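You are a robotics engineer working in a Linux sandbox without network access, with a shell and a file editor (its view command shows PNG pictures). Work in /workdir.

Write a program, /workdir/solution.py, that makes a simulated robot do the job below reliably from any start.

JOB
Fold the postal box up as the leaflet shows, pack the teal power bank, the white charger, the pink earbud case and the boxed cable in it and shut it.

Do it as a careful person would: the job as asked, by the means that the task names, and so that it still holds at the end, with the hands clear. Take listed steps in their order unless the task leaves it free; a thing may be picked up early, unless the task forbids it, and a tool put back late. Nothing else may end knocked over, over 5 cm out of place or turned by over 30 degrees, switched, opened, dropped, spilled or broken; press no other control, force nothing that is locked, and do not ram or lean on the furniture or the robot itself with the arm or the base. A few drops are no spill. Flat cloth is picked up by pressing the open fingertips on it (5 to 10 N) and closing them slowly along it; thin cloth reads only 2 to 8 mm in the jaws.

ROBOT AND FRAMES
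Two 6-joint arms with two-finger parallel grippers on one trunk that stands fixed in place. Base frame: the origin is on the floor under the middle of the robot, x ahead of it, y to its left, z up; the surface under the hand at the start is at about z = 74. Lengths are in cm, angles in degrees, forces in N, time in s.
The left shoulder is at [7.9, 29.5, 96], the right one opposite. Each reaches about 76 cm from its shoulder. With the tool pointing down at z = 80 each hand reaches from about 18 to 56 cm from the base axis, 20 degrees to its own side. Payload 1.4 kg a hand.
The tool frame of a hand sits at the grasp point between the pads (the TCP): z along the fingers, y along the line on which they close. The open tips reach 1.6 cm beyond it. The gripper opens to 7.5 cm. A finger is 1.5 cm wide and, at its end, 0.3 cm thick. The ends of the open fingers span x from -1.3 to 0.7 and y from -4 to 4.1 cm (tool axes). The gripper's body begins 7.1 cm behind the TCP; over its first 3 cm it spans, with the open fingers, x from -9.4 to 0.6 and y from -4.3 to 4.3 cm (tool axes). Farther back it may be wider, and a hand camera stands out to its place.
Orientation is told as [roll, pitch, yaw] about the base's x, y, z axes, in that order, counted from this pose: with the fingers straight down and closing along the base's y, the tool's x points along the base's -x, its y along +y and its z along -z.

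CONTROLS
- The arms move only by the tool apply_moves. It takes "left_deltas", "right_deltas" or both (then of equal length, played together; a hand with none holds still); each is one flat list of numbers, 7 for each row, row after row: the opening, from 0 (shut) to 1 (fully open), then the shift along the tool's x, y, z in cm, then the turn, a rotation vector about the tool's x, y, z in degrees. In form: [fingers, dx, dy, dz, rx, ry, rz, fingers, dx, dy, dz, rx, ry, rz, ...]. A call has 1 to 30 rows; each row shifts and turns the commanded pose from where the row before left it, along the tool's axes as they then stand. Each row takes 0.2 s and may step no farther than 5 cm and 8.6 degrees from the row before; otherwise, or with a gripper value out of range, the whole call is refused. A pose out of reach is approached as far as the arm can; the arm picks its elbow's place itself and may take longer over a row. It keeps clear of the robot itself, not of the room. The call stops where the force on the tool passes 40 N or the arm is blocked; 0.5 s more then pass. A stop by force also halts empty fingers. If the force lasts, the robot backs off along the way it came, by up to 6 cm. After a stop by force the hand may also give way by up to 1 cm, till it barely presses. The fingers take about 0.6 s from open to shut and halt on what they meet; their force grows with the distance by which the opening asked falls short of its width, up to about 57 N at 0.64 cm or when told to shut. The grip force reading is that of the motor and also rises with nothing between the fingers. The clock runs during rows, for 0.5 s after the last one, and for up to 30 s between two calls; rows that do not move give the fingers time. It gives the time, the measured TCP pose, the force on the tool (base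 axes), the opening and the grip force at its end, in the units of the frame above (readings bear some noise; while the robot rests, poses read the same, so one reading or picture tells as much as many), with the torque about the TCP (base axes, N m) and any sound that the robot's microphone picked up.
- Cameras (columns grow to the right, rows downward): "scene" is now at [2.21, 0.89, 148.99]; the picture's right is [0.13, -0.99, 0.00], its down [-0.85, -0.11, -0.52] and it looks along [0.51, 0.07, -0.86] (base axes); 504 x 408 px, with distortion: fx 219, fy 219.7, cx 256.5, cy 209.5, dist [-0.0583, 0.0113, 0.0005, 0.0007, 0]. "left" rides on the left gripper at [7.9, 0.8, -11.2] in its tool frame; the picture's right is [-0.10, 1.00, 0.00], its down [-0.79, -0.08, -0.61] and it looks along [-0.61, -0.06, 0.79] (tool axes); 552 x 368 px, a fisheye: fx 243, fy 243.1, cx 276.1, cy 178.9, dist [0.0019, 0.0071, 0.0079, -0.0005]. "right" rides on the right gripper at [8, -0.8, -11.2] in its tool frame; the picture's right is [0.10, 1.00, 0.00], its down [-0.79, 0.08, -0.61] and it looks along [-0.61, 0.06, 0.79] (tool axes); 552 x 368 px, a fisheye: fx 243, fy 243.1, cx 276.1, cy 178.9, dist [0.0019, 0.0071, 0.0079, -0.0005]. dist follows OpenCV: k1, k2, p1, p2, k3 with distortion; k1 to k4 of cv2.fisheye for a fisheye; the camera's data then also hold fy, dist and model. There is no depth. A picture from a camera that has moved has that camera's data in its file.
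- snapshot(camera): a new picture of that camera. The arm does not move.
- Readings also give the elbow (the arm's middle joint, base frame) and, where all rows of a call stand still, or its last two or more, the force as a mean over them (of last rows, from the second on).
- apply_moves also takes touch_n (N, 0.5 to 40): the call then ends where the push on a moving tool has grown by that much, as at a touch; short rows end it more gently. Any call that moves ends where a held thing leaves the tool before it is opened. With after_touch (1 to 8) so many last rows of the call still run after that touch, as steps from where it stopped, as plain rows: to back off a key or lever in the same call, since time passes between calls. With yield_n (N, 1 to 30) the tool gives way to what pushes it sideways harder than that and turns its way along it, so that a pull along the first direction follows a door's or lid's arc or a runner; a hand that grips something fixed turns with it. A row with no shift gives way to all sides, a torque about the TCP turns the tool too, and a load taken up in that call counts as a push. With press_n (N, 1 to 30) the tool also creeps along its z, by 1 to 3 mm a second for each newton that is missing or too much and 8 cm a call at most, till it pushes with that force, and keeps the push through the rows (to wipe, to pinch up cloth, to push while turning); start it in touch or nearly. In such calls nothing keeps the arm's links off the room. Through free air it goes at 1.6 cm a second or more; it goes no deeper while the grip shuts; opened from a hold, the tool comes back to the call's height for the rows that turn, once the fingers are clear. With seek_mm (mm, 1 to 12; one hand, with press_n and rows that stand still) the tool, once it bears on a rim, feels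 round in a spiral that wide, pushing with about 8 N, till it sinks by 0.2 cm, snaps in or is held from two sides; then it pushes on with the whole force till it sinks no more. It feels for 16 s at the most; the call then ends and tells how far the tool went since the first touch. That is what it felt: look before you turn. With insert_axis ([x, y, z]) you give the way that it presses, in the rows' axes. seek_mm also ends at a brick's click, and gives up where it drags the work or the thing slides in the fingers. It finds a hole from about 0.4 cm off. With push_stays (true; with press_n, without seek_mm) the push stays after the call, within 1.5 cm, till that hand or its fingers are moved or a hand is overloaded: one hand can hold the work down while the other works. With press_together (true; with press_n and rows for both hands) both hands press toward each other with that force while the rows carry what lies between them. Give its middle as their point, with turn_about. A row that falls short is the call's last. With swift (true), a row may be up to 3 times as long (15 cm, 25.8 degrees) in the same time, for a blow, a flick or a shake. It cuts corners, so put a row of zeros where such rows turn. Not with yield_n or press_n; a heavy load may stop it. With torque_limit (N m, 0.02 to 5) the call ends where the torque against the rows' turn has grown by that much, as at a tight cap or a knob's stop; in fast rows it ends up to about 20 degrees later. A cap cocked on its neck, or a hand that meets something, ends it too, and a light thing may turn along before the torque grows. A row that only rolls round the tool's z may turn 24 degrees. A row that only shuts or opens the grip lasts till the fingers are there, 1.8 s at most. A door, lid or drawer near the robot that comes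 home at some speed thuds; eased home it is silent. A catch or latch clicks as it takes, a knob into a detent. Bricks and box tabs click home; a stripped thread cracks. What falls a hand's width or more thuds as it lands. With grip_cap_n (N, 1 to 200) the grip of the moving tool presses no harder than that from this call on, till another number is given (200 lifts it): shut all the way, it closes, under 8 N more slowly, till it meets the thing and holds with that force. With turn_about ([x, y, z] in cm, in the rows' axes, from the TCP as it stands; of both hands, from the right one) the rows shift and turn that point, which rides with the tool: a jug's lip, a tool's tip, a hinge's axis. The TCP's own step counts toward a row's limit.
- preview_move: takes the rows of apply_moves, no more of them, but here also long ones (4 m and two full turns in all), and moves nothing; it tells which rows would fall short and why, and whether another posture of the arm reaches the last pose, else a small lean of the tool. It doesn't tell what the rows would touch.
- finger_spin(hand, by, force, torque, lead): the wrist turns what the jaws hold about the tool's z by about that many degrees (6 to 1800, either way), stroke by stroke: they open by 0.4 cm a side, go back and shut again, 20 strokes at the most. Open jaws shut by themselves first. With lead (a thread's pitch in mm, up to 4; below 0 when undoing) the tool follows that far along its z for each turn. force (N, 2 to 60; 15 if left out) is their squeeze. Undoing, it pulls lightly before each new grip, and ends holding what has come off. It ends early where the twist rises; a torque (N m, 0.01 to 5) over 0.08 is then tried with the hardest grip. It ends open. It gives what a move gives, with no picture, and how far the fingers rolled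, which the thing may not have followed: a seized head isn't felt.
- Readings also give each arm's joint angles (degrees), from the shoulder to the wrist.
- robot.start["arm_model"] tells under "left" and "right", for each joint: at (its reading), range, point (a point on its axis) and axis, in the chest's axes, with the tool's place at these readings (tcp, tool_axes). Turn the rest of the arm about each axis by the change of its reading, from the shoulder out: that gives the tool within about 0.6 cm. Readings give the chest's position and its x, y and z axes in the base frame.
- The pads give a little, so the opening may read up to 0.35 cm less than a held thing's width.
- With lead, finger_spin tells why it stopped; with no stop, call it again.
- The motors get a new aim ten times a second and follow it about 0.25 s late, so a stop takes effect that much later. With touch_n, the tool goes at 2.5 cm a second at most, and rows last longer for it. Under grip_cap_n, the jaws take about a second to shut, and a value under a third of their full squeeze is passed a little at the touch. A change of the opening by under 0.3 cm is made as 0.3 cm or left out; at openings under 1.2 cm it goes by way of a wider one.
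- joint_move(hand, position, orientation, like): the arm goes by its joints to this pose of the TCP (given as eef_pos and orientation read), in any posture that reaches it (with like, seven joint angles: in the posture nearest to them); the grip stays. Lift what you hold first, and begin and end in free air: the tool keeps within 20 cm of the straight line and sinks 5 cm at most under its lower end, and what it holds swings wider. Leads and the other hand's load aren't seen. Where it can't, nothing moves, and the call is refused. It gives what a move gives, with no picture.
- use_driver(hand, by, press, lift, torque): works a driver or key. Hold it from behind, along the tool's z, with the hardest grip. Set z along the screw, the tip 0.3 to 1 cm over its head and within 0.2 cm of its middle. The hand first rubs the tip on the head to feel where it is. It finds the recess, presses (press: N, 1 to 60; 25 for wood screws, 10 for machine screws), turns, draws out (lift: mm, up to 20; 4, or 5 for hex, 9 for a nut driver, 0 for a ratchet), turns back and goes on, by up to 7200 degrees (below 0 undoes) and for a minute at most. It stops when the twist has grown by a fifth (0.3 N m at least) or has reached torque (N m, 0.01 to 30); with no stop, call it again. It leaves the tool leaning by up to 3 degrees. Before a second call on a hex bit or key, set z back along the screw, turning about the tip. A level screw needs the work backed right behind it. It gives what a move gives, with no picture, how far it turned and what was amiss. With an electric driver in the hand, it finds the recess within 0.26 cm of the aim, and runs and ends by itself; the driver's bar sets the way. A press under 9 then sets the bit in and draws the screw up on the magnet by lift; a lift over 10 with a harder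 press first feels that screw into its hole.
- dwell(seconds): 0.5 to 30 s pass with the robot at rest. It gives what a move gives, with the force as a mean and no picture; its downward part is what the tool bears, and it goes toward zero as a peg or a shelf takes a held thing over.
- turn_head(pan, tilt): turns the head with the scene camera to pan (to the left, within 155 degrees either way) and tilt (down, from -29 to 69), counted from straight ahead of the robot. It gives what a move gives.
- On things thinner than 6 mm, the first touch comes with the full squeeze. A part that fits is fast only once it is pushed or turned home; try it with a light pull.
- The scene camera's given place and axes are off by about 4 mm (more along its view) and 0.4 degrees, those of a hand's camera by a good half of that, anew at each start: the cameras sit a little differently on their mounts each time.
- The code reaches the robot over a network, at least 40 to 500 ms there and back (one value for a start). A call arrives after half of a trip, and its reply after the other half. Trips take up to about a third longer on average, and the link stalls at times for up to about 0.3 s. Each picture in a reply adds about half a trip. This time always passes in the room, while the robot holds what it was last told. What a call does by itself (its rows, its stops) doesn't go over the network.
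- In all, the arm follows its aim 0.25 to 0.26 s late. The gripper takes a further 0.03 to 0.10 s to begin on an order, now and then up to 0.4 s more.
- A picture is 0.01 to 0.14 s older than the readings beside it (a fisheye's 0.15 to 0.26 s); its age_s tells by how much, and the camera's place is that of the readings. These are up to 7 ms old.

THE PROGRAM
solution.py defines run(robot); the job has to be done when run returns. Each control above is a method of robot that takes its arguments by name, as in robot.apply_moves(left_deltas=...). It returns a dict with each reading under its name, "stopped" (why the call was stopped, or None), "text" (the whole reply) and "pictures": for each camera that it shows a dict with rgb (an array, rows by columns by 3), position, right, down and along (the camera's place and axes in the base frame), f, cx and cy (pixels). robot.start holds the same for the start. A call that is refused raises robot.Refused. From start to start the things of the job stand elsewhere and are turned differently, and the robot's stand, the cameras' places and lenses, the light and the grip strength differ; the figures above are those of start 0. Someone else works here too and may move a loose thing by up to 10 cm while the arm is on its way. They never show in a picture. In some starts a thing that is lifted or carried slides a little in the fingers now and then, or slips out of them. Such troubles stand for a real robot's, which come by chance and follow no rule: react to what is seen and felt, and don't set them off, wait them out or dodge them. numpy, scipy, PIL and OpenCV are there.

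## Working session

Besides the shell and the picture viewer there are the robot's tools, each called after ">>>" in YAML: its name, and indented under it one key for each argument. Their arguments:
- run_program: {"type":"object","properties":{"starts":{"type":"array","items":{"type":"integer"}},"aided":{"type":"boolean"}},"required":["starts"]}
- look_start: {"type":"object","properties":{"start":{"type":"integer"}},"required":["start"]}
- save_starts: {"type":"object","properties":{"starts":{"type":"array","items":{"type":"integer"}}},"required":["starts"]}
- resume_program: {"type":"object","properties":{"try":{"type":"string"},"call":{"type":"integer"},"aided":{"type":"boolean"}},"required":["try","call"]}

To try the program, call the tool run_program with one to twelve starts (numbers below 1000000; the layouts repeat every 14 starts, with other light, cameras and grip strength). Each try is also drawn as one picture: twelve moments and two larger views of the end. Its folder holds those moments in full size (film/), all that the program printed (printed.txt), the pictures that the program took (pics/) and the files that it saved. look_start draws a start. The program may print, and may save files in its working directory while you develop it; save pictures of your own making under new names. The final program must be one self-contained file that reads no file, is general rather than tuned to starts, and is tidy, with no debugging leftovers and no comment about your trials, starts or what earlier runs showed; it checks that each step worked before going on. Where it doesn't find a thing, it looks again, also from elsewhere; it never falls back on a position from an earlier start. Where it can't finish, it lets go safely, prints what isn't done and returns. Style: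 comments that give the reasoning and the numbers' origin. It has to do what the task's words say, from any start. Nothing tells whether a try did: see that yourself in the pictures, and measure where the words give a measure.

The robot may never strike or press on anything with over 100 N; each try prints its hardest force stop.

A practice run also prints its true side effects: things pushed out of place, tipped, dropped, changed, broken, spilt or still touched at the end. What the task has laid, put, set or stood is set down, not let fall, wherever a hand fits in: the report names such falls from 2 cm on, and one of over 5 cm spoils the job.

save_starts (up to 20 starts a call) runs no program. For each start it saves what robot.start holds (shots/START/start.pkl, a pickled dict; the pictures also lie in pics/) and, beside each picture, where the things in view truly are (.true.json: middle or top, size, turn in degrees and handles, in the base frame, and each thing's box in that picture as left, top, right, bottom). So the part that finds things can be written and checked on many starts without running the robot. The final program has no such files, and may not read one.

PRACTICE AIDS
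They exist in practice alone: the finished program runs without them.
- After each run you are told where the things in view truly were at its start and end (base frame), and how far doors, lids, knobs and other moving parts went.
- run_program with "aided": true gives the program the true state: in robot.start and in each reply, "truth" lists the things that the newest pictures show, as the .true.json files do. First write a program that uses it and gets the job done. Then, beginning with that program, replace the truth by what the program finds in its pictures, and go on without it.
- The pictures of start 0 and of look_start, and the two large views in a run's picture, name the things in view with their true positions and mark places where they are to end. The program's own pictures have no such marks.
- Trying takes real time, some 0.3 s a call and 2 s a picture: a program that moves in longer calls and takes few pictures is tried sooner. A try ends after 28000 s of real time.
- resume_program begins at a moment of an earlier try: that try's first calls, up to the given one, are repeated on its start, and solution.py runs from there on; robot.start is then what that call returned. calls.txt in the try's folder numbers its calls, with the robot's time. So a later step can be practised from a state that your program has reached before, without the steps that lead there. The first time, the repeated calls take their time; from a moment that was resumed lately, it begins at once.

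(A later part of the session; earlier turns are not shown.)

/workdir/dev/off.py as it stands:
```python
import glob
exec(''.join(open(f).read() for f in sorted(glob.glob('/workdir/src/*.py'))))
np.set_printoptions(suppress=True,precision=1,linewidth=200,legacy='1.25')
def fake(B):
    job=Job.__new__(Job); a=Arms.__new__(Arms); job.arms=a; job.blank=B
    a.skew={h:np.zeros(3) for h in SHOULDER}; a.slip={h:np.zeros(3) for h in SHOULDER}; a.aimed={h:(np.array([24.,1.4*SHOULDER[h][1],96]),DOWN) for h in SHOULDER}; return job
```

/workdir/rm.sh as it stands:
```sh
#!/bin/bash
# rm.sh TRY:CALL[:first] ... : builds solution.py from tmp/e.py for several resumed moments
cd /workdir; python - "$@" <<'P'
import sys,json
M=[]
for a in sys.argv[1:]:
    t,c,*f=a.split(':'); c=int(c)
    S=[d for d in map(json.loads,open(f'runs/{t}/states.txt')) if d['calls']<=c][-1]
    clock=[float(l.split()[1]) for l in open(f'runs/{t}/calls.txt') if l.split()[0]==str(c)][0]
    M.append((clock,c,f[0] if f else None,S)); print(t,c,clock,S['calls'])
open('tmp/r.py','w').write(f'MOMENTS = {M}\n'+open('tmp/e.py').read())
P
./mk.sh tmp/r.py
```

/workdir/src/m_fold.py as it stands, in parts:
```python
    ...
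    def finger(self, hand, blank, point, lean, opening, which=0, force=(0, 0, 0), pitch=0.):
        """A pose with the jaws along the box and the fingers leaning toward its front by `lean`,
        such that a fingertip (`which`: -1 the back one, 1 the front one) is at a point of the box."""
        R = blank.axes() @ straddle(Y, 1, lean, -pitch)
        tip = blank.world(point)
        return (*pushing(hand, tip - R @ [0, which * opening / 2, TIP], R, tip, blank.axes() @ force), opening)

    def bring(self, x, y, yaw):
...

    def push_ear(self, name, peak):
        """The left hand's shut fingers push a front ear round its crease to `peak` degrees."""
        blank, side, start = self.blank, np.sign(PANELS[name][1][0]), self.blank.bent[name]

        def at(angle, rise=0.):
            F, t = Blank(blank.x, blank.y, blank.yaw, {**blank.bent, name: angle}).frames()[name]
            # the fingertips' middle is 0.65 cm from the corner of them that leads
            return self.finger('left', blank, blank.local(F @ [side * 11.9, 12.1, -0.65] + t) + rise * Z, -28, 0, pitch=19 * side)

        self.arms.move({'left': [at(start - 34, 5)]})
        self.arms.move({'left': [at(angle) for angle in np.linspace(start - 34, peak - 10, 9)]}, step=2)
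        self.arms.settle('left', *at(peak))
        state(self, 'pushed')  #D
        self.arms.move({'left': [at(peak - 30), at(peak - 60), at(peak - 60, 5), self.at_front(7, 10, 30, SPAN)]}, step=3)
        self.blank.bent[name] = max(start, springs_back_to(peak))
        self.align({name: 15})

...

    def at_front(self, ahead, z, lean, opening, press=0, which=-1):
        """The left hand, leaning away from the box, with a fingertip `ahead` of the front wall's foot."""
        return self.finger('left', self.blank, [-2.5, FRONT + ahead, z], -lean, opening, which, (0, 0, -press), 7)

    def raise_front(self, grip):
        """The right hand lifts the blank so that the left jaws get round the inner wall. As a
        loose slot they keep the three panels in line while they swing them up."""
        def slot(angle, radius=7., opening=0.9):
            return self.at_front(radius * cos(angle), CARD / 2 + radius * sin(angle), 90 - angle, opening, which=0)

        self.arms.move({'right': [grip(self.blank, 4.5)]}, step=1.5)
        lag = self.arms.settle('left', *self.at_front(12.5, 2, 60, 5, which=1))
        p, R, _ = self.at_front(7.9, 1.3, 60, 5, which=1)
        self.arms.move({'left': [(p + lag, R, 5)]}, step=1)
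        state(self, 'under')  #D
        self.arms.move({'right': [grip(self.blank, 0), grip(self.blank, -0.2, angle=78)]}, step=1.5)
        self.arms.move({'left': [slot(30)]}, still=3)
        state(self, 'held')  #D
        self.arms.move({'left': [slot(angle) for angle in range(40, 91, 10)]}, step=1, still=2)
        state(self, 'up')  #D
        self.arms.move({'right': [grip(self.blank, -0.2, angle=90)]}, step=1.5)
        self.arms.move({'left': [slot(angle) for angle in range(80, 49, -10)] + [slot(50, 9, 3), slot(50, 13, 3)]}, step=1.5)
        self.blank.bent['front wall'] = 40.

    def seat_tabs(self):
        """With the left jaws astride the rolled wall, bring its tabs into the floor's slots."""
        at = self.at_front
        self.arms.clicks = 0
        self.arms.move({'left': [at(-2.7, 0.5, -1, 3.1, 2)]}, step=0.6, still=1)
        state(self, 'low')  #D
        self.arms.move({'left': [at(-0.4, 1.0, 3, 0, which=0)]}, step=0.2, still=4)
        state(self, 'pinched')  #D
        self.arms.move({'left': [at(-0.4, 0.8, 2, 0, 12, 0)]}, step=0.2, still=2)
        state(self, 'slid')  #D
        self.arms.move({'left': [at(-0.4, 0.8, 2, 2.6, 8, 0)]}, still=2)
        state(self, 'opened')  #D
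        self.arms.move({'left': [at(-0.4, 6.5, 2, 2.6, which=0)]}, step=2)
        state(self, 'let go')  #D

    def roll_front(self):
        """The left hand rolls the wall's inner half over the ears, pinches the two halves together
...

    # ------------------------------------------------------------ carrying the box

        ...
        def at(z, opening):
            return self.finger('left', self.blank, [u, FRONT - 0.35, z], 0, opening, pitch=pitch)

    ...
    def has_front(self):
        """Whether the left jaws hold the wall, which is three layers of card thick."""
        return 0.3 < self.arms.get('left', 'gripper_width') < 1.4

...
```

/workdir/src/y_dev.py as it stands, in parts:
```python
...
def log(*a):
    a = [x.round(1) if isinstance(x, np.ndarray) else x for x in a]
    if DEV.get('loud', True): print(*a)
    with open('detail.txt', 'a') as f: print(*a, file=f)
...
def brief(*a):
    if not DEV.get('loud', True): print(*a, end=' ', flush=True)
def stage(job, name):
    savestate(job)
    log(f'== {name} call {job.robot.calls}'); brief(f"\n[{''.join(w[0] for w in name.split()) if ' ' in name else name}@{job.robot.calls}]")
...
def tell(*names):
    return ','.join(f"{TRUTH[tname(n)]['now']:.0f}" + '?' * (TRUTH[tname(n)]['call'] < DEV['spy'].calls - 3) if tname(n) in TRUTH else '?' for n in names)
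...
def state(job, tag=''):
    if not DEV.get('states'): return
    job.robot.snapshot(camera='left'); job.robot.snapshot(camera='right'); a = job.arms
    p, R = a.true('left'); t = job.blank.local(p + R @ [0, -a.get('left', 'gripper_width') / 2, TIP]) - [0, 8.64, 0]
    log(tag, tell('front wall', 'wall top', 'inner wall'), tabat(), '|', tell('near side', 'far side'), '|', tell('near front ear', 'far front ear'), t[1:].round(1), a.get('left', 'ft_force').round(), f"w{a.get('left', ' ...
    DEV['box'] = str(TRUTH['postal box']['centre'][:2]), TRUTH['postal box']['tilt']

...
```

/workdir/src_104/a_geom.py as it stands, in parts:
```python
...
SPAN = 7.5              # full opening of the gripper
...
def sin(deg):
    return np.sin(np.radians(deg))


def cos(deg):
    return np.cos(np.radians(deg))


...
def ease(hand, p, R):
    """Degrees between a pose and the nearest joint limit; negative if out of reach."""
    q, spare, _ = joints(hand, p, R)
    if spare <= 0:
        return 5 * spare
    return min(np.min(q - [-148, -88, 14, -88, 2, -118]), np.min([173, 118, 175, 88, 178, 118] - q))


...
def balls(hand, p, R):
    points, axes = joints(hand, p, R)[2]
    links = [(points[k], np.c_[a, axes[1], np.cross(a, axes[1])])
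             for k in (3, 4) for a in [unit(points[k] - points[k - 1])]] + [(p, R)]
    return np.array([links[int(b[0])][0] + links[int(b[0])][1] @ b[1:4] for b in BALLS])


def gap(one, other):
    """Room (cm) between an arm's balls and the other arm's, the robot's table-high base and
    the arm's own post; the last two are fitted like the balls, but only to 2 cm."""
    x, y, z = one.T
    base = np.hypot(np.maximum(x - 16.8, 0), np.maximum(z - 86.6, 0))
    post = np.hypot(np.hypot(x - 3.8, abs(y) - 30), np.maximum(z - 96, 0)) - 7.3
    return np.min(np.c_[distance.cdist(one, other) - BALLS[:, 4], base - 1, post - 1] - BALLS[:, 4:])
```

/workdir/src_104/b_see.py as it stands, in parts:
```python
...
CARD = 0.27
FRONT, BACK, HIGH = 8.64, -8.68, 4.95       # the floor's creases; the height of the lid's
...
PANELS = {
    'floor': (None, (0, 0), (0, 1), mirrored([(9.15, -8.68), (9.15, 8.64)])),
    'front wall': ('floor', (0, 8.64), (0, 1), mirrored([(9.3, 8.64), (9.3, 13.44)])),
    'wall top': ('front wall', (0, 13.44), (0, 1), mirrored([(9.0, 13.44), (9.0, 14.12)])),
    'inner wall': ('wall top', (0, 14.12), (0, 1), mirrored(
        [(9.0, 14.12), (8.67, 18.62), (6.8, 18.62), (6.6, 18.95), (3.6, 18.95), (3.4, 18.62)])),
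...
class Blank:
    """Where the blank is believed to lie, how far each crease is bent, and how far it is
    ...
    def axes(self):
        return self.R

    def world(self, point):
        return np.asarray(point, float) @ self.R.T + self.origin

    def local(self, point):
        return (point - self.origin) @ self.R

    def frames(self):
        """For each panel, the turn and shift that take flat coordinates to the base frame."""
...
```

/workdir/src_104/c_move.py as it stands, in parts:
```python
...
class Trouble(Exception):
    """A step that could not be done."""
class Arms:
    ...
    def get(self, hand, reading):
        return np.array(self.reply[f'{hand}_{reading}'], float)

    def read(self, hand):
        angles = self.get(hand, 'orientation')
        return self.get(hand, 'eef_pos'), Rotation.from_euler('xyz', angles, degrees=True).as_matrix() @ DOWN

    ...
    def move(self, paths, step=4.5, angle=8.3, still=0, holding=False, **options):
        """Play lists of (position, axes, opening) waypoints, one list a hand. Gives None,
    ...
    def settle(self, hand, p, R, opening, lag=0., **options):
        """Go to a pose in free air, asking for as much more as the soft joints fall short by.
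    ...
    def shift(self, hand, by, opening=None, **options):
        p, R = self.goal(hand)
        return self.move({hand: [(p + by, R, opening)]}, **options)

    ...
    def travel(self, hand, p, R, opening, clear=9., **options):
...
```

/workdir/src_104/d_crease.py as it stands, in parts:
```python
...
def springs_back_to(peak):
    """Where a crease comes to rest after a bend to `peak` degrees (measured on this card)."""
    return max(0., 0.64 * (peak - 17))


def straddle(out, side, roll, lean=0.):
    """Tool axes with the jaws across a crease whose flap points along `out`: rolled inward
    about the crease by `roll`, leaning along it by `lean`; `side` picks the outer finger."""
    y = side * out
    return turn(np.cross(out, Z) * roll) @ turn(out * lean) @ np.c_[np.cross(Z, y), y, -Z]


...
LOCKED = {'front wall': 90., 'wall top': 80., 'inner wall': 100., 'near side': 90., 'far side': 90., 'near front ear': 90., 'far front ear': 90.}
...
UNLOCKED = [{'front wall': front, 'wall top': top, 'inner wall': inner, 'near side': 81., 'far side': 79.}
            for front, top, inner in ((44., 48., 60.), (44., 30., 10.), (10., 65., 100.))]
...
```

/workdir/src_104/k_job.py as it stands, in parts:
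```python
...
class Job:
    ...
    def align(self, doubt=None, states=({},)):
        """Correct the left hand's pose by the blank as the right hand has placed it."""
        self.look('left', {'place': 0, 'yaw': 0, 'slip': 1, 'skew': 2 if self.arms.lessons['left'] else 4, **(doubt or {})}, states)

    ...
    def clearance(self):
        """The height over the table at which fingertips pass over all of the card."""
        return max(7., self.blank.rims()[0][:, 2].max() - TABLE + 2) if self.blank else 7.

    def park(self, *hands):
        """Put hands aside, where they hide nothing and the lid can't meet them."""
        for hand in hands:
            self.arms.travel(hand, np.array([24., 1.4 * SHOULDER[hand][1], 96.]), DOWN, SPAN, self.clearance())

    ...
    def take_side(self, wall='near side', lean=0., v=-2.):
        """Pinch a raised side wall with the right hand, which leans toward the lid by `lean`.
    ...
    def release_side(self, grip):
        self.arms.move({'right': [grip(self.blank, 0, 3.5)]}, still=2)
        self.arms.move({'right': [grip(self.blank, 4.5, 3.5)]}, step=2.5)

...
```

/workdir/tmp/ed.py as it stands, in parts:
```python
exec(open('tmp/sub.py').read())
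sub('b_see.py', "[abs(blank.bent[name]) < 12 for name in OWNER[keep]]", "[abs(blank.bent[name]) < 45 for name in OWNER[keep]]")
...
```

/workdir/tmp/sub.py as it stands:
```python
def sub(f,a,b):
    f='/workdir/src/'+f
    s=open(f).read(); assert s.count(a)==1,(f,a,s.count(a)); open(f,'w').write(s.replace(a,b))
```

>>> resume_program:
  try: "104_start17"
  call: 427
  aided: true

```text
start 17: the program ran to its end; ended at 623 s after 80 calls; force stops 0; side effects: none; picture: runs/107_start17/film.png
truly, at the start (base frame, cm): postal box middle [48.0, -6.6, 74.1], turned -178.0 degrees; teal power bank middle [50.2, 21.2, 75.7], turned 24.0 degrees; postal box inside top [48.0, -6.8, 74.3], turned -178.0 degrees; white charger middle [57.5, 24.5, 75.7], turned 24.0 degrees; pink earbud case middle [64.3, 27.4, 75.7], turned 24.0 degrees; boxed cable middle [71.6, 30.6, 75.6], turned 24.0 degrees; postal box right side middle [36.5, -7.0, 74.1], turned to 0.0 degrees (shut 90.0, open 0.0); postal box right front ear middle [36.1, 4.2, 74.1], turned to -0.0 degrees (shut 90.0, open 0.0); postal box right back ear middle [36.8, -18.0, 74.1], turned to 0.0 degrees (shut 90.0, open 0.0); postal box front wall middle [47.7, 4.4, 74.1], turned to -0.0 degrees (shut 90.0, open 0.0); postal box inner wall middle [47.5, 9.9, 74.1], turned to 0.0 degrees (shut 90.0, open 0.0); postal box wall top middle [47.6, 7.2, 74.1], turned to -0.0 degrees (shut 90.0, open 0.0); work tray middle [61.2, 25.6, 74.3], turned 24.0 degrees; postal box back wall middle [48.4, -17.7, 74.1], turned to -0.0 degrees (shut 90.0, open 0.0); postal box right lid wing middle [38.1, -28.9, 74.1], turned to 0.0 degrees (shut 90.0, open 0.0); postal box lid middle [48.7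, -28.3, 74.1], turned to 0.0 degrees (shut 90.0, open 0.0)
truly, at the end (base frame, cm): postal box middle [39.7, -14.0, 74.1], turned -179.0 degrees; teal power bank middle [50.2, 21.2, 75.7], turned 24.0 degrees; postal box inside top [39.7, -14.2, 74.3], turned -179.0 degrees; white charger middle [57.5, 24.5, 75.7], turned 24.0 degrees; pink earbud case middle [64.3, 27.4, 75.7], turned 24.0 degrees; boxed cable middle [71.6, 30.6, 75.6], turned 24.0 degrees; postal box right side middle [30.1, -14.2, 76.5], turned to 80.6 degrees (shut 90.0, open 0.0); postal box right back ear middle [30.3, -25.3, 76.5], turned to -0.7 degrees (shut 90.0, open 0.0); postal box right front ear middle [32.8, -5.8, 77.0], turned to 89.0 degrees (shut 90.0, open 0.0); postal box back wall middle [39.9, -25.1, 74.2], turned to 0.1 degrees (shut 90.0, open 0.0); postal box inner wall middle [39.5, -4.9, 79.3], turned to 61.9 degrees (shut 90.0, open 0.0); postal box front wall middle [39.4, -3.9, 76.1], turned to 52.4 degrees (shut 90.0, open 0.0); postal box wall top middle [39.4, -2.5, 78.3], turned to 49.0 degrees (shut 90.0, open 0.0); postal box right lid wing middle [29.6, -36.2, 74.2], turned to 0.8 degrees (shut 90.0, open 0.0); postal box left side middle [49.1, -13.8, 76.5], turned to 81.8 degrees (shut 90.0, open 0.0); postal box left front ear middle [46.1, -5.4, 76.9], turned to 85.7 degrees (shut 90.0, open 0.0)
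truly, parts that move: postal box right side turns from 90 (shut) to 0 (open) degrees: 0 at the start, 0 to 91.9 on the way, 80.6 at the end; postal box right front ear turns from 90 (shut) to 0 (open) degrees: -0 at the start, -0 to 101.7 on the way, 89 at the end; postal box right back ear turns from 90 (shut) to 0 (open) degrees: 0 at the start, -0.7 to 0 on the way, -0.7 at the end; postal box front wall turns from 90 (shut) to 0 (open) degrees: -0 at the start, -0 to 91 on the way, 52.4 at the end; postal box inner wall turns from 90 (shut) to 0 (open) degrees: 0 at the start, 0 to 111.6 on the way, 61.9 at the end; postal box wall top turns from 90 (shut) to 0 (open) degrees: -0 at the start, -0.4 to 96 on the way, 49 at the end; postal box back wall turns from 90 (shut) to 0 (open) degrees: -0 at the start, -0.6 to 1.3 on the way, 0.1 at the end; postal box right lid wing turns from 90 (shut) to 0 (open) degrees: 0 at the start, 0 to 0.8 on the way, 0.8 at the end
== bring call 432
  v1 r c435 0.86 at 39.5,-14.3,1 err[-0.2  0.2  0. ] [-1.8  1.4 -1.9] [ 0.1 -0.1  0.4]
== front call 435
  v2 l c438 0.91 at 39.5,-14.3,1 err[-0.2  0.2  0. ] [3.2 0.1 1.8] [ 0.1  0.5 -0.7]
under 1,0,0  | 60,72 | 89,89 [5.5 5.6] [-1.  1.  1.] w5.0 g0 [39.0, -14.8] 11
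held 19,7,5  | 79,72 | 89,89 [6.2 3.7] [ 0.  4. -2.] w1.0 g1 [39.3, -14.5] 2
up 78,6,5  | 81,72 | 89,89 [-0.1  7.3] [-1.  2. -2.] w1.0 g0 [39.4, -14.6] 4
  v3 l c461 0.81 at 39.5,-14.3,1 err[0. 0. 1.] [2.9 1.  1.8] [ 0.1  0.2 -0.5] front wall 38/40
looked 40,1,1  | 90,72 | 89,89 [ 8.9 10.3] [-0.  1. -0.] w7.5 g0 [39.5, -14.3] 0
hooked 91,57,13  | 90,77 | 101,110 [-4.1  6.7] [-2.  4.  4.] w5.2 g0
down 91,75,13  | 90,86 | 102,115 [-4.4  5.3] [-2.  3.  5.] w5.3 g0
down 91,86,12  | 90,92 | 94,115 [-4.3  4.5] [-1.  3.  7.] w4.5 g0
down 91,85,13  | 90,92 | 94,114 [-4.3  4.2] [-0.  3. 20.] w4.5 g0
down 91,84,16  | 89,92 | 95,114 [-4.2  4. ] [ 0.  5. 26.] w4.2 g0
down 91,79,23  | 89,92 | 98,112 [-4.1  3.5] [ 1.  3. 29.] w4.1 g19
low 88,96,57 tab -2.85 | 90,90 | 90,90 [-2.8  1. ] [-2.  2.  3.] w2.8 g2
pinched 90,68,112 tab -0.63 | 90,88 | 90,90 [-0.9  1.2] [ 1. -4.  4.] w0.9 g51 [39.6, -14.2] 1
slid 90,69,111 tab -0.63 | 90,88 | 90,90 [-0.9  1. ] [ 0. -1.  9.] w0.9 g51 [39.6, -14.1] 1
opened 89,73,94 tab -1.72 | 89,88 | 90,90 [-1.9  0.7] [ 1. -1. -0.] w2.6 g0 [39.6, -14.1] 0
let go 52,49,62  | 89,82 | 89,86 [-1.8  6.6] [ 0.  0. -1.] w2.6 g0 [39.7, -14.0] 0
  v4 l c504 0.77 at 39.5,-14.3,1 err[-0.2 -0.3  0. ] [ 3.2 -1.5  1. ] [ 0.1  0.1 -0.5]
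Setback: the front wall does not lock
SETBACK the front wall does not lock 506
END 507 52,0,-0?,?,1,?
```

```bash
cd /workdir; python - <<'E'
exec(open('tmp/sub.py').read())
sub('m_fold.py',"""        self.arms.move({'left': [at(-0.4, 0.8, 2, 0, 12, 0)]}, step=0.2, still=2)
        state(self, 'slid')  #D
""","""        width = float(self.arms.get('left', 'gripper_width')); log('width', width)
        for opening, z, push in ((width - 0.46, 1.2, 10), (width - 0.15, 1.2, 10), (width - 0.15, 0.8, 20), (width + 0.16, 0.8, 12), (width + 0.47, 0.8, 12)):
            self.arms.move({'left': [at(-0.4, z, 2, opening, push, 0)]}, step=0.2, still=3)
            state(self, f'eased {opening:.2f} {self.arms.clicks}')  #D
""")
sub('m_fold.py',"self.arms.move({'left': [at(-0.4, 1.0, 3, 0, which=0)]}, step=0.2, still=4)","self.arms.move({'left': [at(-0.4, 1.2, 3, 0, which=0)]}, step=0.2, still=4)")
E
./rm.sh 104_start17:427:fold_front 104_start18:342:fold_front_ears
```

```text
104_start17 427 545.1 427
104_start18 342 430.3 342
```

>>> resume_program:
  try: "104_start17"
  call: 427
  aided: true

```text
start 17: the program ran to its end; ended at 636 s after 93 calls; force stops 0; side effects: none; picture: runs/108_start17/film.png
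truly, at the start (base frame, cm): postal box middle [48.0, -6.6, 74.1], turned -178.0 degrees; teal power bank middle [50.2, 21.2, 75.7], turned 24.0 degrees; postal box inside top [48.0, -6.8, 74.3], turned -178.0 degrees; white charger middle [57.5, 24.5, 75.7], turned 24.0 degrees; pink earbud case middle [64.3, 27.4, 75.7], turned 24.0 degrees; boxed cable middle [71.6, 30.6, 75.6], turned 24.0 degrees; postal box right side middle [36.5, -7.0, 74.1], turned to 0.0 degrees (shut 90.0, open 0.0); postal box right front ear middle [36.1, 4.2, 74.1], turned to -0.0 degrees (shut 90.0, open 0.0); postal box right back ear middle [36.8, -18.0, 74.1], turned to 0.0 degrees (shut 90.0, open 0.0); postal box front wall middle [47.7, 4.4, 74.1], turned to -0.0 degrees (shut 90.0, open 0.0); postal box inner wall middle [47.5, 9.9, 74.1], turned to 0.0 degrees (shut 90.0, open 0.0); postal box wall top middle [47.6, 7.2, 74.1], turned to -0.0 degrees (shut 90.0, open 0.0); work tray middle [61.2, 25.6, 74.3], turned 24.0 degrees; postal box back wall middle [48.4, -17.7, 74.1], turned to -0.0 degrees (shut 90.0, open 0.0); postal box right lid wing middle [38.1, -28.9, 74.1], turned to 0.0 degrees (shut 90.0, open 0.0); postal box lid middle [48.7, -28.3, 74.1], turned to 0.0 degrees (shut 90.0, open 0.0)
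truly, at the end (base frame, cm): postal box middle [39.4, -14.1, 74.2], turned -179.0 degrees; teal power bank middle [50.2, 21.2, 75.7], turned 24.0 degrees; postal box inside top [39.4, -14.3, 74.3], turned -179.0 degrees; white charger middle [57.5, 24.5, 75.7], turned 24.0 degrees; pink earbud case middle [64.3, 27.4, 75.7], turned 24.0 degrees; boxed cable middle [71.6, 30.6, 75.6], turned 24.0 degrees; postal box right lid wing middle [29.4, -36.3, 74.2], turned to 0.3 degrees (shut 90.0, open 0.0); postal box right back ear middle [30.5, -25.3, 76.5], turned to -0.7 degrees (shut 90.0, open 0.0); postal box lid flap middle [40.2, -45.8, 74.2], turned to 0.0 degrees (shut 90.0, open 0.0); postal box lid middle [39.9, -35.7, 74.1], turned to 0.0 degrees (shut 90.0, open 0.0); postal box back wall middle [39.7, -25.2, 74.2], turned to -0.0 degrees (shut 90.0, open 0.0); postal box right side middle [30.2, -14.3, 76.6], turned to 88.9 degrees (shut 90.0, open 0.0); postal box left lid wing middle [50.5, -35.8, 74.2], turned to 0.1 degrees (shut 90.0, open 0.0); postal box left back ear middle [48.9, -24.9, 76.5], turned to -0.9 degrees (shut 90.0, open 0.0); postal box right front ear middle [33.0, -5.9, 76.6], turned to 89.6 degrees (shut 90.0, open 0.0); postal box left side middle [48.6, -13.9, 76.6], turned to 88.7 degrees (shut 90.0, open 0.0)
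truly, parts that move: postal box right side turns from 90 (shut) to 0 (open) degrees: 0 at the start, 0 to 91.9 on the way, 88.9 at the end; postal box right front ear turns from 90 (shut) to 0 (open) degrees: -0 at the start, -0 to 101.4 on the way, 89.6 at the end; postal box right back ear turns from 90 (shut) to 0 (open) degrees: 0 at the start, -0.7 to 0 on the way, -0.7 at the end; postal box front wall turns from 90 (shut) to 0 (open) degrees: -0 at the start, -0 to 90.9 on the way, 89.5 at the end; postal box inner wall turns from 90 (shut) to 0 (open) degrees: 0 at the start, 0 to 112.7 on the way, 100.8 at the end; postal box wall top turns from 90 (shut) to 0 (open) degrees: -0 at the start, -0.4 to 85.1 on the way, 78.2 at the end; postal box back wall turns from 90 (shut) to 0 (open) degrees: -0 at the start, -0.5 to 1.2 on the way, -0 at the end; postal box right lid wing turns from 90 (shut) to 0 (open) degrees: 0 at the start, 0 to 0.3 on the way, 0.3 at the end
== bring call 432
  v1 r c435 0.86 at 39.5,-14.3,1 err[-0.2  0.2  0. ] [-1.8  1.4 -1.9] [ 0.1 -0.1  0.4]
== front call 435
  v2 l c438 0.91 at 39.5,-14.3,1 err[-0.2  0.2  0. ] [3.1 0.1 1.6] [ 0.   0.4 -0.7]
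under 0,-0,0  | 60,72 | 89,89 [5.6 5.6] [-1.  2.  2.] w5.0 g0 [38.9, -15.2] 11
held 18,7,6  | 79,72 | 89,89 [6.2 3.7] [ 1.  2. -3.] w1.0 g1 [39.5, -14.7] 2
up 76,7,6  | 81,72 | 89,89 [-0.1  7.3] [-2.  2. -1.] w1.0 g1 [39.5, -14.7] 3
  v3 l c461 0.82 at 39.5,-14.3,1 err[-0.1  0.1  1. ] [2.9 1.  2. ] [ 0.1  0.2 -0.8] front wall 38/39
looked 39,1,1  | 89,72 | 89,89 [ 9. 10.] [ 1. -0.  0.] w7.5 g0 [39.6, -14.4] 0
hooked 91,53,13  | 89,76 | 98,109 [-4.1  6.7] [-2.  3.  3.] w5.3 g0
down 91,70,13  | 89,84 | 98,115 [-4.6  5.4] [-1.  2.  4.] w5.3 g0
down 91,84,13  | 89,91 | 91,116 [-4.5  4.3] [-1.  1.  6.] w4.6 g0
down 91,85,13  | 89,92 | 91,116 [-4.6  4. ] [-1.  3. 15.] w4.6 g0
down 90,85,14  | 89,92 | 91,115 [-4.5  3.9] [ 0.  2. 24.] w4.4 g11
down 91,79,23  | 89,92 | 93,114 [-4.3  3.5] [-0.  4. 27.] w4.2 g24
low 91,61,52  | 89,92 | 101,109 [-3.4  2.8] [ 0.  2. 29.] w3.5 g17
pinched 90,67,113 tab -0.64 | 89,88 | 90,90 [-0.9  2. ] [ 3. -4. 12.] w0.9 g51 [39.7, -14.3] 0
width 0.9
eased 0.44 0 90,68,112 tab -0.63 | 89,88 | 90,90 [-1.   1.9] [-0. -1. 16.] w0.9 g51
eased 0.75 0 90,68,112 tab -0.64 | 89,88 | 90,90 [-1.   1.9] [ 0.  2. 16.] w0.9 g16
   HEARD heard: click, click
eased 0.75 2 90,80,100 tab -0.64 | 89,89 | 90,90 [-0.8  1.4] [-2.  1. 26.] w0.9 g18
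eased 1.06 2 90,78,101 tab -0.76 | 89,89 | 90,90 [-0.9  0.2] [-2.  0. -2.] w1.1 g1 [39.7, -14.2] 0
eased 1.37 2 90,78,101 tab -0.75 | 89,89 | 90,90 [-0.9  0.2] [-0.  1. -1.] w1.4 g0 [39.7, -14.1] 0
opened 90,78,101 tab -0.76 | 89,89 | 90,90 [-1.4  0.4] [ 1. -1.  1.] w2.6 g0
let go 90,78,101 tab -0.75 | 89,89 | 90,90 [-1.7  6.5] [-0.  1. -1.] w2.6 g0
  v4 l c516 0.85 at 39.5,-14.3,1 err[ 0.1 -0.2  0. ] [ 3.  -1.   0.8] [ 0.5  0.3 -0.5]
END 520 90,-0,0,0,0,0
The box is folded, packed and shut.
```

```bash
cd /workdir; grep -n -A32 "== front call" runs/104_start22/detail.txt | head -40 | cut -c1-210; echo; tail -32 runs/104_start20/detail.txt | cut -c1-190
```

```text
73:== front call 518
74-  v44 l c521 0.87 at 40.1,-18.1,1 err[-0.4  0.3  0.1] [-4.  -2.6  1.1] [-1.  -0.5  0.7]
75-under -0,-0,0  | 61,71 | 88,88 [5.4 5.7] [-1.  1.  0.] w5.0 g0 [40.1, -18.5] 11
76-held 15,8,7  | 90,71 | 88,88 [6.3 3.6] [ 0.  4. -1.] w1.0 g1 [40.5, -18.5] 0
77-up 90,5,5  | 90,71 | 90,92 [1.1 6.6] [ 0.  1. -1.] w1.0 g1 [40.7, -18.8] 0
78-  v45 l c543 0.86 at 40.1,-18.1,1 err[-0.6  0.7  2.1] [-3.6 -2.9  2.8] [-1.9  0.3  1.1] front wall 32/31
79-looked 31,-1,-0  | 90,71 | 89,89 [10.4 10. ] [0. 0. 1.] w7.5 g0
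80-hooked 92,10,-0  | 90,71 | 151,97 [-3.4  8.4] [-0. 20. 24.] w4.2 g0 [40.7, -18.9] 0
81-   STOP roll_front<fold_front<run left hand OOR: row 1 (row 1: the arm can't take that pose from this posture; short by 0.4 cm and 1.0 degrees)
82-   STOP roll_front<fold_front<run left hand OOR: row 1 (row 1: the arm can't take that pose from this posture; short by 0.7 cm and 1.0 degrees)
83-down 77,9,3  | 89,71 | 89,89 [-1.6  3.1] [2. 1. 7.] w3.9 g0 [41.1, -19.2] 0
84-   STOP seat_tabs<roll_front<fold_front left hand OOR: row 1 (row 1: the arm can't take that pose from this posture; short by 0.5 cm and 0.0 degrees)
85-   STOP seat_tabs<roll_front<fold_front left hand OOR: row 1 (row 1: the arm can't take that pose from this posture; short by 0.5 cm and 0.0 degrees)
86-   STOP seat_tabs<roll_front<fold_front left hand OOR: row 3 (row 3: the arm can't take that pose from this posture; short by 0.5 cm and 0.0 degrees)
87-pinched 86,2,-2  | 89,71 | 89,89 [-1.   3.5] [ 7.  6. 27.] w0.6 g2 [41.0, -19.1] 0
88-   STOP seat_tabs<roll_front<fold_front stopped in row 2 (left hand): force 46 N 
89-   STOP seat_tabs<roll_front<fold_front left hand OOR: row 1 (row 1: the arm can't take that pose from this posture; short by 1.0 cm and 3.0 degrees)
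90-let go 76,7,2  | 89,71 | 89,89 [-1.5  3.9] [ 0.  1. -1.] w2.6 g1
91-   STOP seat_tabs<roll_front<fold_front left hand OOR: row 1 (row 1: the arm can't take that pose from this posture; short by 1.0 cm and 1.0 degrees)
92-   STOP seat_tabs<roll_front<fold_front left hand OOR: row 7 (row 7: the arm can't take that pose from this posture; short by 0.5 cm and 0.0 degrees)
93-press 87,3,-2  | 90,71 | 89,89 [-0.9  5.6] [0. 2. 2.] w0.2 g50 [40.8, -19.2] 0
94-   STOP seat_tabs<roll_front<fold_front left hand OOR: row 1 (row 1: the arm can't take that pose from this posture; short by 1.2 cm and 5.0 degrees)
95-   STOP seat_tabs<roll_front<fold_front left hand OOR: row 2 (row 2: the arm can't take that pose from this posture; short by 0.8 cm and 1.0 degrees)
96-  v46 l c578 0.82 at 40.1,-18.1,1 err[-1.8  2.8  4.1] [-5.  -1.6  5.7] [-3.9  1.8 -0.1] wall top 23/7 inner wall -16/1
97-== bring call 582
98-  v47 r c585 0.89 at 41.8,-19.8,-2 err[-0.   0.4  0.9] [-2.5 -1.4  4. ] [0.1 0.  0.3] front wall 55/42 wall top 23/5 inner wall -16/0
99-  v48 r c594 0.88 at 40.8,-14.4,-1 err[-0.2  0.3  1. ] [-2.6 -1.   3.8] [0.1 0.  0.3] front wall 55/42 wall top 23/5 inner wall -16/0
100:== front call 594
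101-  v49 l c597 0.76 at 40.8,-14.4,-1 err[-0.2  0.3  1. ] [-3.1 -2.7  2.1] [-1.2 -1.1  1.1] wall top 25/5 inner wall -16/0
102-  v50 l c605 0.93 at 40.8,-14.4,-1 err[-0.8  0.6  3. ] [-3.3 -3.3  3.8] [-2.6  0.6  1. ] front wall 40/42 wall top 24/5 inner wall -17/0
103-looked 42,5,0  | 90,71 | 88,88 [10.8 10. ] [ 0.  0. -1.] w7.5 g0 [41.7, -15.0] 0
104-hooked 91,50,12  | 90,74 | 113,109 [-3.1  6.6] [-1. 10. 11.] w4.4 g4 [41.7, -15.1] 0
105-down 91,83,13  | 91,92 | 113,120 [-1.4  2.8] [-2.  6. 27.] w3.7 g0 [41.7, -15.2] 0
106-pinched 91,92,-1  | 91,91 | 111,116 [-0.3  5.1] [ 0.  4. 28.] w0.7 g9 [41.7, -15.4] 0
107-let go 52,53,2  | 91,77 | 89,89 [-1.5  9.8] [-0.  2.  2.] w2.7 g0
108-press 49,52,1  | 90,77 | 89,89 [-0.4 10.1] [ 1. -1.  1.] w0.0 g34
109-pinched 41,45,-0  | 90,77 | 89,89 [-0.2  3.1] [-0.  1.  1.] w0.6 g0 [41.7, -15.3] 0
110-let go 41,45,-0  | 90,77 | 89,89 [-1.1  9. ] [ 0. -1. -2.] w2.6 g0
111-press 41,45,-0  | 90,77 | 89,89 [-0.5  9.6] [ 1. -2.  0.] w0.0 g38
112-pinched 41,44,-0  | 91,77 | 93,89 [-0.3  3.7] [ 2. -1.  9.] w0.3 g7 [41.9, -15.4] 0

near front ear 0 to 100 (1, 10) 4
  v29 r c413 0.85 at 40.0,-21.7,3 err[-0.1  1.3  0.4] [-1.8  2.3  0.2] [ 0.2 -0.1 -0. ]
  closed 0.2
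  v30 r c423 0.83 at 39.6,-21.9,3 err[-0.2  1.1  1. ] [-1.1  2.9  0.6] [ 0.2 -0.1  0.2] near front ear 52/51
hem near front ear (1, 0) 31
  v31 r c426 0.86 at 39.3,-21.4,2 err[-0.5  1.6 -0. ] [-3.   3.4  0.6] [ 0.2 -0.1 -0.2]
  v32 r c436 0.89 at 39.4,-21.6,2 err[-0.4  1.4 -1.5] [-1.7  4.4  0.5] [ 0.2 -0.1 -0.4] near front ear 92/89
== bring call 438
  v33 r c441 0.88 at 40.4,-21.1,2 err[0.  0.4 0.1] [0.2 4.4 0.3] [ 0.1 -0.1 -0.2]
  v34 r c450 0.89 at 40.0,-22.8,3 err[0.1 0.2 0.5] [0.4 4.7 0.2] [ 0.2 -0.1 -0.2]
== far front ear call 454
far front ear 0 to 100 (-1, 0) 3
  v35 r c457 0.87 at 40.1,-21.9,4 err[0.2 1.1 1.4] [0.1 4.3 0.3] [ 0.2 -0.1 -0.1]
  closed 0.2
  v36 r c466 0.90 at 40.0,-21.9,5 err[-0.2  1.1  0.9] [-0.8  4.3  0.2] [ 0.2 -0.1 -0.1] far front ear 53/51
hem far front ear (1, -10) 47
  v37 r c469 0.79 at 40.1,-22.1,4 err[-0.1  0.9  0.3] [-0.5  4.1  0.4] [ 0.2 -0.1 -0.1]
  v38 r c480 0.67 at 37.6,-24.2,-3 err[ 1.5 -0.1  4.6] [0.9 1.7 1. ] [ 0.2 -0.   0.1] far side 74/63 far front ear 61/59
hem far front ear (1, -20) 46
  v39 r c483 0.77 at 36.6,-23.8,-5 err[0.5 0.3 2.7] [0.6 3.1 1.1] [ 0.2 -0.1 -0. ]
  v40 r c494 0.80 at 32.7,-25.1,-17 err[ 0.1 -1.   1.5] [0.6 3.2 0.8] [ 0.2 -0.   0.1] far side 64/74 far front ear 66/61
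hem far front ear (1, -20) 46
  v41 r c497 0.82 at 32.5,-24.7,-18 err[-0.1 -0.6  1.2] [0.3 3.3 0.6] [ 0.2 -0.1 -0. ] far side 66/74
  v42 r c507 0.76 at 32.3,-24.9,-18 err[-0.2 -0.8  0.8] [1.1 3.3 0.4] [ 0.2 -0.1  0.2] far front ear 89/91
   HEARD heard: thud
== bring call 509
  v43 r c512 0.08 at 32.4,-21.0,-7 err[  11.5  -38.5 -184.7] [-0.4  3.4 -0.5] [ 0.2 -0.2 -0.2]
SETBACK the box does not look as it should 512
  v44 s c520 0.00 at 32.3,-24.9,-18 err[  11.4  -42.4 -196.2]
SETBACK the box is not to be seen 520
  v45 s c528 0.00 at 32.3,-24.9,-18 err[  11.4  -42.4 -196.2]
SETBACK the box is not to be seen 528
```

```bash
cd /workdir; cat > tmp/t6.py <<'E'
exec(open('/workdir/dev/off.py').read())
DEV.update(dry=True,loud=False)
def rightgrip(B,angle=90,lean=28,v=-3):
    out=np.array([-1.,0,0]); R=B.axes()@straddle(out,1,angle-90,lean*out[0])
    return B.world([-9.15,v,-0.2]+3.6*(out*cos(angle)+Z*sin(angle))),R
for x,y,yaw in [(40,-14,1),(41.5,-14,1),(39,-14,1),(40,-18.5,1),(41.5,-19,1),(39,-18.5,1)]:
    B=Blank(x,y,yaw); job=fake(B); job.arms.aimed['right']=rightgrip(B)
    print(x,y,yaw)
    for u,pitch in ((-2.5,7),(-2.5,12),(-1,10),(0,12),(0,16),(1,16)):
        r=[];g=[]
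        for ahead,z,lean,op,which in ((0,7.2,0,.9,0),(-4.35,5.1,10,5,-1),(-4.2,4.1,5,4.6,-1),(-2.7,.5,-1,3.1,-1),(-.4,6.5,2,2.6,0),(0,9,8,7.5,0),(7.9,1.3,60,5,1)):
            P=job.finger('left',B,[u,FRONT+ahead,z],-lean,op,which,pitch=pitch)
            r.append(round(job.arms.ease('left',*P))); g.append(round(4*gap(balls('left',*P[:2]),balls('right',*job.arms.aimed['right']))))
        print('  ',u,pitch,r,g)
E
python tmp/t6.py
```

```text
40 -14 1
   -2.5 7 [27, 43, 37, 34, 30, 35, 39] [21, 22, 17, 12, 21, 27, 29]
   -2.5 12 [33, 50, 43, 40, 37, 42, 43] [18, 20, 13, 7, 18, 25, 24]
   -1 10 [28, 45, 39, 35, 32, 37, 41] [22, 20, 16, 14, 21, 29, 32]
   0 12 [30, 47, 40, 37, 33, 39, 42] [21, 19, 15, 15, 20, 29, 34]
   0 16 [35, 52, 45, 43, 39, 44, 46] [21, 20, 16, 11, 20, 28, 31]
   1 16 [34, 51, 44, 41, 38, 43, 46] [20, 19, 15, 14, 19, 27, 35]
41.5 -14 1
   -2.5 7 [24, 41, 34, 31, 28, 33, 39] [22, 22, 18, 13, 22, 27, 35]
   -2.5 12 [31, 48, 41, 38, 35, 40, 43] [19, 21, 14, 8, 19, 25, 30]
   -1 10 [26, 43, 36, 33, 30, 35, 41] [22, 20, 16, 15, 21, 29, 38]
   0 12 [27, 44, 37, 34, 31, 36, 42] [21, 19, 15, 16, 20, 29, 40]
   0 16 [33, 50, 43, 40, 37, 42, 45] [21, 20, 16, 11, 20, 28, 37]
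   1 16 [32, 48, 42, 39, 35, 41, 45] [20, 19, 15, 15, 19, 27, 41]
39 -14 1
   -2.5 7 [28, 45, 38, 35, 32, 37, 40] [21, 22, 16, 12, 21, 27, 25]
   -2.5 12 [34, 51, 45, 42, 38, 43, 41] [18, 19, 12, 7, 17, 25, 20]
   -1 10 [30, 47, 40, 37, 34, 39, 41] [22, 20, 16, 13, 21, 29, 28]
   0 12 [31, 48, 41, 38, 35, 40, 43] [21, 19, 15, 15, 20, 29, 30]
   0 16 [37, 53, 47, 44, 40, 45, 44] [21, 20, 16, 10, 20, 28, 27]
   1 16 [35, 52, 45, 43, 39, 44, 46] [20, 19, 15, 13, 19, 27, 31]
40 -18.5 1
   -2.5 7 [14, 36, 27, 18, 19, 28, 44] [23, 22, 18, 13, 23, 30, 29]
   -2.5 12 [23, 42, 34, 29, 28, 35, 46] [21, 22, 15, 8, 21, 29, 24]
   -1 10 [16, 37, 28, 17, 21, 30, 46] [22, 20, 16, 14, 21, 30, 32]
   0 12 [17, 38, 29, 16, 22, 31, 47] [21, 19, 15, 15, 20, 29, 34]
   0 16 [25, 44, 36, 29, 29, 37, 45] [21, 20, 16, 12, 20, 28, 31]
   1 16 [22, 43, 33, 23, 27, 35, 47] [20, 19, 15, 14, 19, 27, 35]
41.5 -19 1
   -2.5 7 [-2, 31, 15, -3, 7, 23, 43] [24, 22, 18, 14, 23, 31, 35]
   -2.5 12 [18, 39, 30, 19, 23, 31, 48] [22, 22, 16, 9, 22, 29, 30]
   -1 10 [-3, 32, 13, -4, 1, 25, 45] [22, 20, 16, 15, 21, 30, 38]
   0 12 [-3, 31, 12, -4, 0, 26, 47] [21, 19, 15, 16, 20, 29, 40]
   0 16 [17, 40, 27, 13, 23, 33, 47] [21, 20, 16, 12, 20, 28, 37]
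   1 16 [0, 35, 20, -1, 16, 31, 49] [20, 19, 15, 15, 19, 27, 41]
39 -18.5 1
   -2.5 7 [17, 37, 29, 23, 22, 30, 44] [23, 22, 18, 13, 23, 30, 25]
   -2.5 12 [25, 44, 36, 31, 29, 36, 44] [20, 22, 14, 8, 20, 29, 20]
   -1 10 [19, 39, 30, 24, 24, 31, 46] [22, 20, 16, 14, 21, 30, 28]
   0 12 [20, 40, 32, 24, 25, 33, 48] [21, 19, 15, 15, 20, 29, 30]
   0 16 [27, 46, 38, 33, 31, 38, 43] [21, 20, 16, 11, 20, 28, 27]
   1 16 [25, 44, 36, 29, 29, 37, 45] [20, 19, 15, 14, 19, 27, 31]
```

```bash
cd /workdir; python - <<'E'
exec(open('tmp/sub.py').read())
s=open('src/m_fold.py').read()
a=s.index("    def push_ear(self"); b=s.index("    # ------------------------------------------------------------ carrying the box")
s=s[:a]+'''    def at_front(self, ahead, z, lean, opening, press=0, which=-1):
        """The left hand, leaning away from the box, with a fingertip `ahead` of the front wall's foot."""
        return self.finger('left', self.blank, [-1.8, FRONT + ahead, z], -lean, opening, which, (0, 0, -press), 14)

    def face_front(self, angle):
        """The right hand holds the near side at `angle`, and the left one looks at the front."""
        self.bring(40, -14, 1)
        grip = self.take_side(lean=28, v=-4)
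        self.arms.move({'right': [grip(self.blank, -0.2, angle=angle)]}, step=1.5)
        self.blank.bent['near side'] = angle
        self.arms.travel('left', *self.at_front(8, 10, 30, SPAN), self.clearance())
        self.align({'near side': 5})
        return grip

    def push_ear(self, name, peak):
        """The left hand's shut fingers push a front ear round its crease to `peak` degrees."""
        blank, side, start = self.blank, np.sign(PANELS[name][1][0]), self.blank.bent[name]

        def at(angle, rise=0.):
            F, t = Blank(blank.x, blank.y, blank.yaw, {**blank.bent, name: angle}).frames()[name]
            # the fingertips' middle is 0.65 cm from the corner of them that leads
            return self.finger('left', blank, blank.local(F @ [side * 11.9, 12.1, -0.65] + t) + rise * Z, -28, 0, pitch=19 * side)

        self.arms.move({'left': [at(start - 34, 5)]})
        self.arms.move({'left': [at(angle) for angle in np.linspace(start - 34, peak - 10, 9)]}, step=2)
        self.arms.settle('left', *at(peak))
        state(self, 'pushed')  #D
        self.arms.move({'left': [at(peak - 30), at(peak - 60), at(peak - 60, 5), self.at_front(8, 10, 30, SPAN)]}, step=3)
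        self.blank.bent[name] = max(start, springs_back_to(peak))
        self.align({name: 15})

    def fold_front_ears(self):
        """The ears are to stay at about 68 degrees. With less they catch on the rising wall; with
        much more they don't lean on it, and its inner half would sweep them into the box."""
        grip = self.face_front(86.)
        stage(self, 'front ears')  #D
        for name in ('near front ear', 'far front ear'):
            for peak in (130, 140, 150, None):
                if self.blank.bent[name] >= 62:
                    break
                if peak is None:
                    raise Trouble(f'the {name} does not stay in')
                self.push_ear(name, peak)
                brief(f"{self.blank.bent[name]:.0f}/{tell(name, PANELS[name][0])}")  #D
        # that has spread the far side a little, which would lift its ear into the wall's way
        path = [(13.5, 8), (13.5, 3.6), (10.1, 3.6), (13, 3.6), (13, 8)]
        self.arms.move({'left': [self.finger('left', self.blank, [u, 5.5, z], -28, 0, pitch=12) for u, z in path]}, step=2)
        state(self, 'nudged')  #D
        self.release_side(grip)
        self.park('left')

    def get_under_front(self, grip, reach, opening):
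        """The right hand lifts the blank till the left one has a fingertip under the front wall."""
        rise = np.interp(self.blank.bent['front wall'], [0, 17], [4.5, 0])
        self.arms.move({'right': [grip(self.blank, rise)], 'left': [self.at_front(13, 9, 55, opening)]}, step=2)
        lag = self.arms.settle('left', *self.at_front(12.5, 2, 60, opening, which=1))
        p, R, _ = self.at_front(reach, 1.3, 60, opening, which=1)
        self.arms.move({'left': [(p + lag, R, opening)]}, step=1)
        state(self, 'under')  #D
        # while its side leans outward, an ear's tip stands high enough for the wall to push it in
        self.arms.move({'right': [grip(self.blank, 0), grip(self.blank, -0.2, angle=78)]}, step=1.5)

    def raise_front(self, grip):
        """As a loose slot round the inner wall, the left jaws keep the wall's three panels in
        line while they swing it up."""
        def slot(angle, radius=7., opening=0.9):
            return self.at_front(radius * cos(angle), CARD / 2 + radius * sin(angle), 90 - angle, opening, which=0)

        self.get_under_front(grip, 7.9, 5)
        self.arms.move({'left': [slot(30)]}, still=3)
        self.arms.move({'left': [slot(angle) for angle in range(40, 91, 10)]}, step=1, still=2)
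        state(self, 'up')  #D
        self.arms.move({'right': [grip(self.blank, -0.2, angle=90)]}, step=1.5)
        self.arms.move({'left': [slot(80), slot(70), slot(62), slot(58, 9, 3.5), slot(55, 13, 3.5), self.at_front(9, 10, 40, SPAN)]}, step=1.5)
        self.blank.bent.update({'front wall': 40., 'near side': 90.})
        self.align({'front wall': 15, 'wall top': 4, 'inner wall': 4, 'near side': 5, 'far side': 4})
        state(self, 'looked')  #D
        if self.blank.bent['front wall'] < 28:
            raise Trouble('the front wall has stayed down')

    def hook_front(self):
        """One fingertip stands the wall up against the ears and leans its inner half over them. It
        bears near the edge, for the sake of leverage, and the other finger keeps clear."""
        at = self.at_front
        self.arms.move({'left': [at(12, 7, 58, 2.8)]})
        self.arms.settle('left', *at(11.5, 3.6, 58, 2.8))
        path = [at(8.8 * cos(a), 8.8 * sin(a), lean, 2.8) for a, lean in ((24, 58), (42, 58), (55, 53), (70, 48))]
        self.arms.move({'left': path + [at(1.5, 9.1, 45, 3.5)]}, step=1)
        turns = ((0, 45, 4.1), (20, 45, 4.7), (40, 40, 5.3), (60, 30, 5.3), (75, 20, 5.3))
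        self.arms.move({'left': [at(-4.35 * sin(a), HIGH + 0.1 + 4.3 * cos(a), lean, wide) for a, lean, wide in turns]}, step=0.7)

    def stand_front(self, grip):
        """A wall that was rolled before is hooked already: stand it up between wide jaws."""
        at = self.at_front
        if self.blank.bent['front wall'] < 28:
            self.get_under_front(grip, 3.5, SPAN)
        else:
            self.arms.move({'left': [at(11, 3, 50, SPAN, which=1), at(5, 1.8, 50, SPAN, which=1)]}, step=1.5)
        self.arms.move({'left': [at(2.3, 2.6, 45, SPAN, which=1)]}, step=1)
        self.arms.move({'right': [grip(self.blank, -0.2, angle=90)]}, step=1.5)
        self.arms.move({'left': [at(0.6, 3.4, 45, SPAN, which=1), at(0.7, 3.8, 25, 6.4, which=1)]}, step=1)

    def seat_tabs(self):
        """With the left jaws astride the rolled wall, bring its tabs into the floor's slots. A hard
        pinch carries them there. The jaws then ease to about 16 N and slide down the wall, so that
        their friction draws its inner half down till the tabs click."""
        at = self.at_front
        self.arms.clicks = 0
        for z in (1.3, 2.3, 2.3):
            self.arms.move({'left': [at(-0.4, z, 3, 0, which=0)]}, step=0.2, still=4)
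            state(self, 'pinched')  #D
            width = float(self.arms.get('left', 'gripper_width'))
            if not self.has_front():
                break
            self.arms.move({'left': [at(-0.4, z, 2, width - 0.15, 10, 0)]}, step=0.2, still=2)
            for down, push in ((0.4, 20), (0.7, 27)):
                if not self.arms.clicks:
                    self.arms.move({'left': [at(-0.4, z - down, 2, width - 0.15, push, 0)]}, step=0.2, still=2)
                    state(self, f'slid {self.arms.clicks}')  #D
            self.arms.move({'left': [at(-0.4, z - 0.2, 2, width + 0.2, 0, 0)]}, step=0.3, still=2)
            if self.arms.clicks:
                break
            self.arms.move({'left': [at(-0.6, 2.3, 2, 1.7, which=0)]}, step=0.5, still=1)
        self.arms.shift('left', 0, 4.5, still=2)
        self.arms.move({'left': [at(-0.4, 7, 2, 4.5, which=0), at(0, 9, 8, SPAN, which=0)]}, step=2)

    def roll_front(self):
        """The left hand rolls the wall's inner half over the ears, pinches the two halves together
        and draws the tabs into the floor, while the right hand holds the near side upright."""
        grip, bent = self.face_front(80.), self.blank.bent
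        stage(self, 'front')  #D
        if bent['wall top'] + bent['inner wall'] > 25:
            self.stand_front(grip)
        else:
            if bent['front wall'] < 28:
                self.raise_front(grip)
            self.arms.move({'right': [grip(self.blank, -0.2, angle=90)]}, step=1.5)
            self.hook_front()
        state(self, 'hooked')  #D
        # the outer finger backs the wall while the inner one follows its inner half down to the floor
        for step in ((-4.35, 5.1, 10, 5., 6), (-4.2, 4.1, 5, 4.6, 8), (-4.1, 3.1, 2, 4.6, 8),
                     (-3.8, 2.2, 2, 4.2, 6), (-3.3, 1.4, 0, 3.7, 3), (-2.7, 0.6, -1, 3.1, 2)):
            self.arms.move({'left': [self.at_front(*step)]}, step=0.6)
            if step[1] in (4.1, 2.2, 0.6): state(self, 'down')  #D
        self.seat_tabs()
        state(self, 'let go')  #D
        self.release_side(grip)
        self.align({'front wall': 5, 'wall top': 7, 'inner wall': 7, 'near side': 4, 'far side': 4}, [LOCKED, *UNLOCKED])
        self.arms.move({'left': [self.at_front(8, 10, 30, SPAN)]})
        brief('clicks', self.arms.clicks, f"{self.blank.bent['front wall']:.0f}/" + tell('front wall', 'wall top', 'inner wall'))  #D

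    def fold_front(self):
        for _ in range(DEV.get('rolls', 3)):
            self.roll_front()
            if self.blank.bent['front wall'] > 85 and self.blank.bent['inner wall'] > 85:
                self.blank.bent.update(LOCKED)
                return
            self.park('left')
        raise Trouble('the front wall does not lock')

'''+s[b:]
open('src/m_fold.py','w').write(s)
E
grep -n "def spot" -A8 src/k_job.py | head -3; sed -i "s/(-2.5,7),(-2.5,12),(-1,10),(0,12),(0,16),(1,16)/(-1.8,14),/; s/v=-3/v=-4/; s/    print(x,y,yaw)/    print(x,y,yaw, round(job.arms.room('right',*rightgrip(B))), round(job.arms.room('right',*rightgrip(B,78))))/" tmp/t6.py; python tmp/t6.py;  ./rm.sh 104_start17:427:fold_front 104_start18:342:fold_front_ears
```

```text
79:    def spot(self, x, y, yaw):
80-        """The place nearest to a wanted one where the box's floor is on the table and the
81-        card keeps 2 cm from the tray."""
40 -14 1 27 15
   -1.8 14 [35, 51, 45, 42, 39, 43, 44] [22, 25, 17, 11, 22, 30, 26]
41.5 -14 1 33 21
   -1.8 14 [33, 50, 43, 40, 37, 42, 44] [23, 25, 18, 12, 23, 30, 32]
39 -14 1 23 11
   -1.8 14 [36, 53, 46, 43, 40, 44, 41] [22, 24, 16, 10, 22, 30, 22]
40 -18.5 1 27 15
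   -1.8 14 [25, 44, 36, 31, 29, 36, 44] [25, 25, 20, 13, 25, 34, 26]
41.5 -19 1 33 21
   -1.8 14 [20, 41, 32, 20, 25, 33, 47] [26, 25, 21, 14, 26, 34, 32]
39 -18.5 1 23 11
   -1.8 14 [27, 45, 38, 33, 31, 38, 42] [25, 25, 19, 12, 25, 34, 22]
104_start17 427 545.1 427
104_start18 342 430.3 342
```

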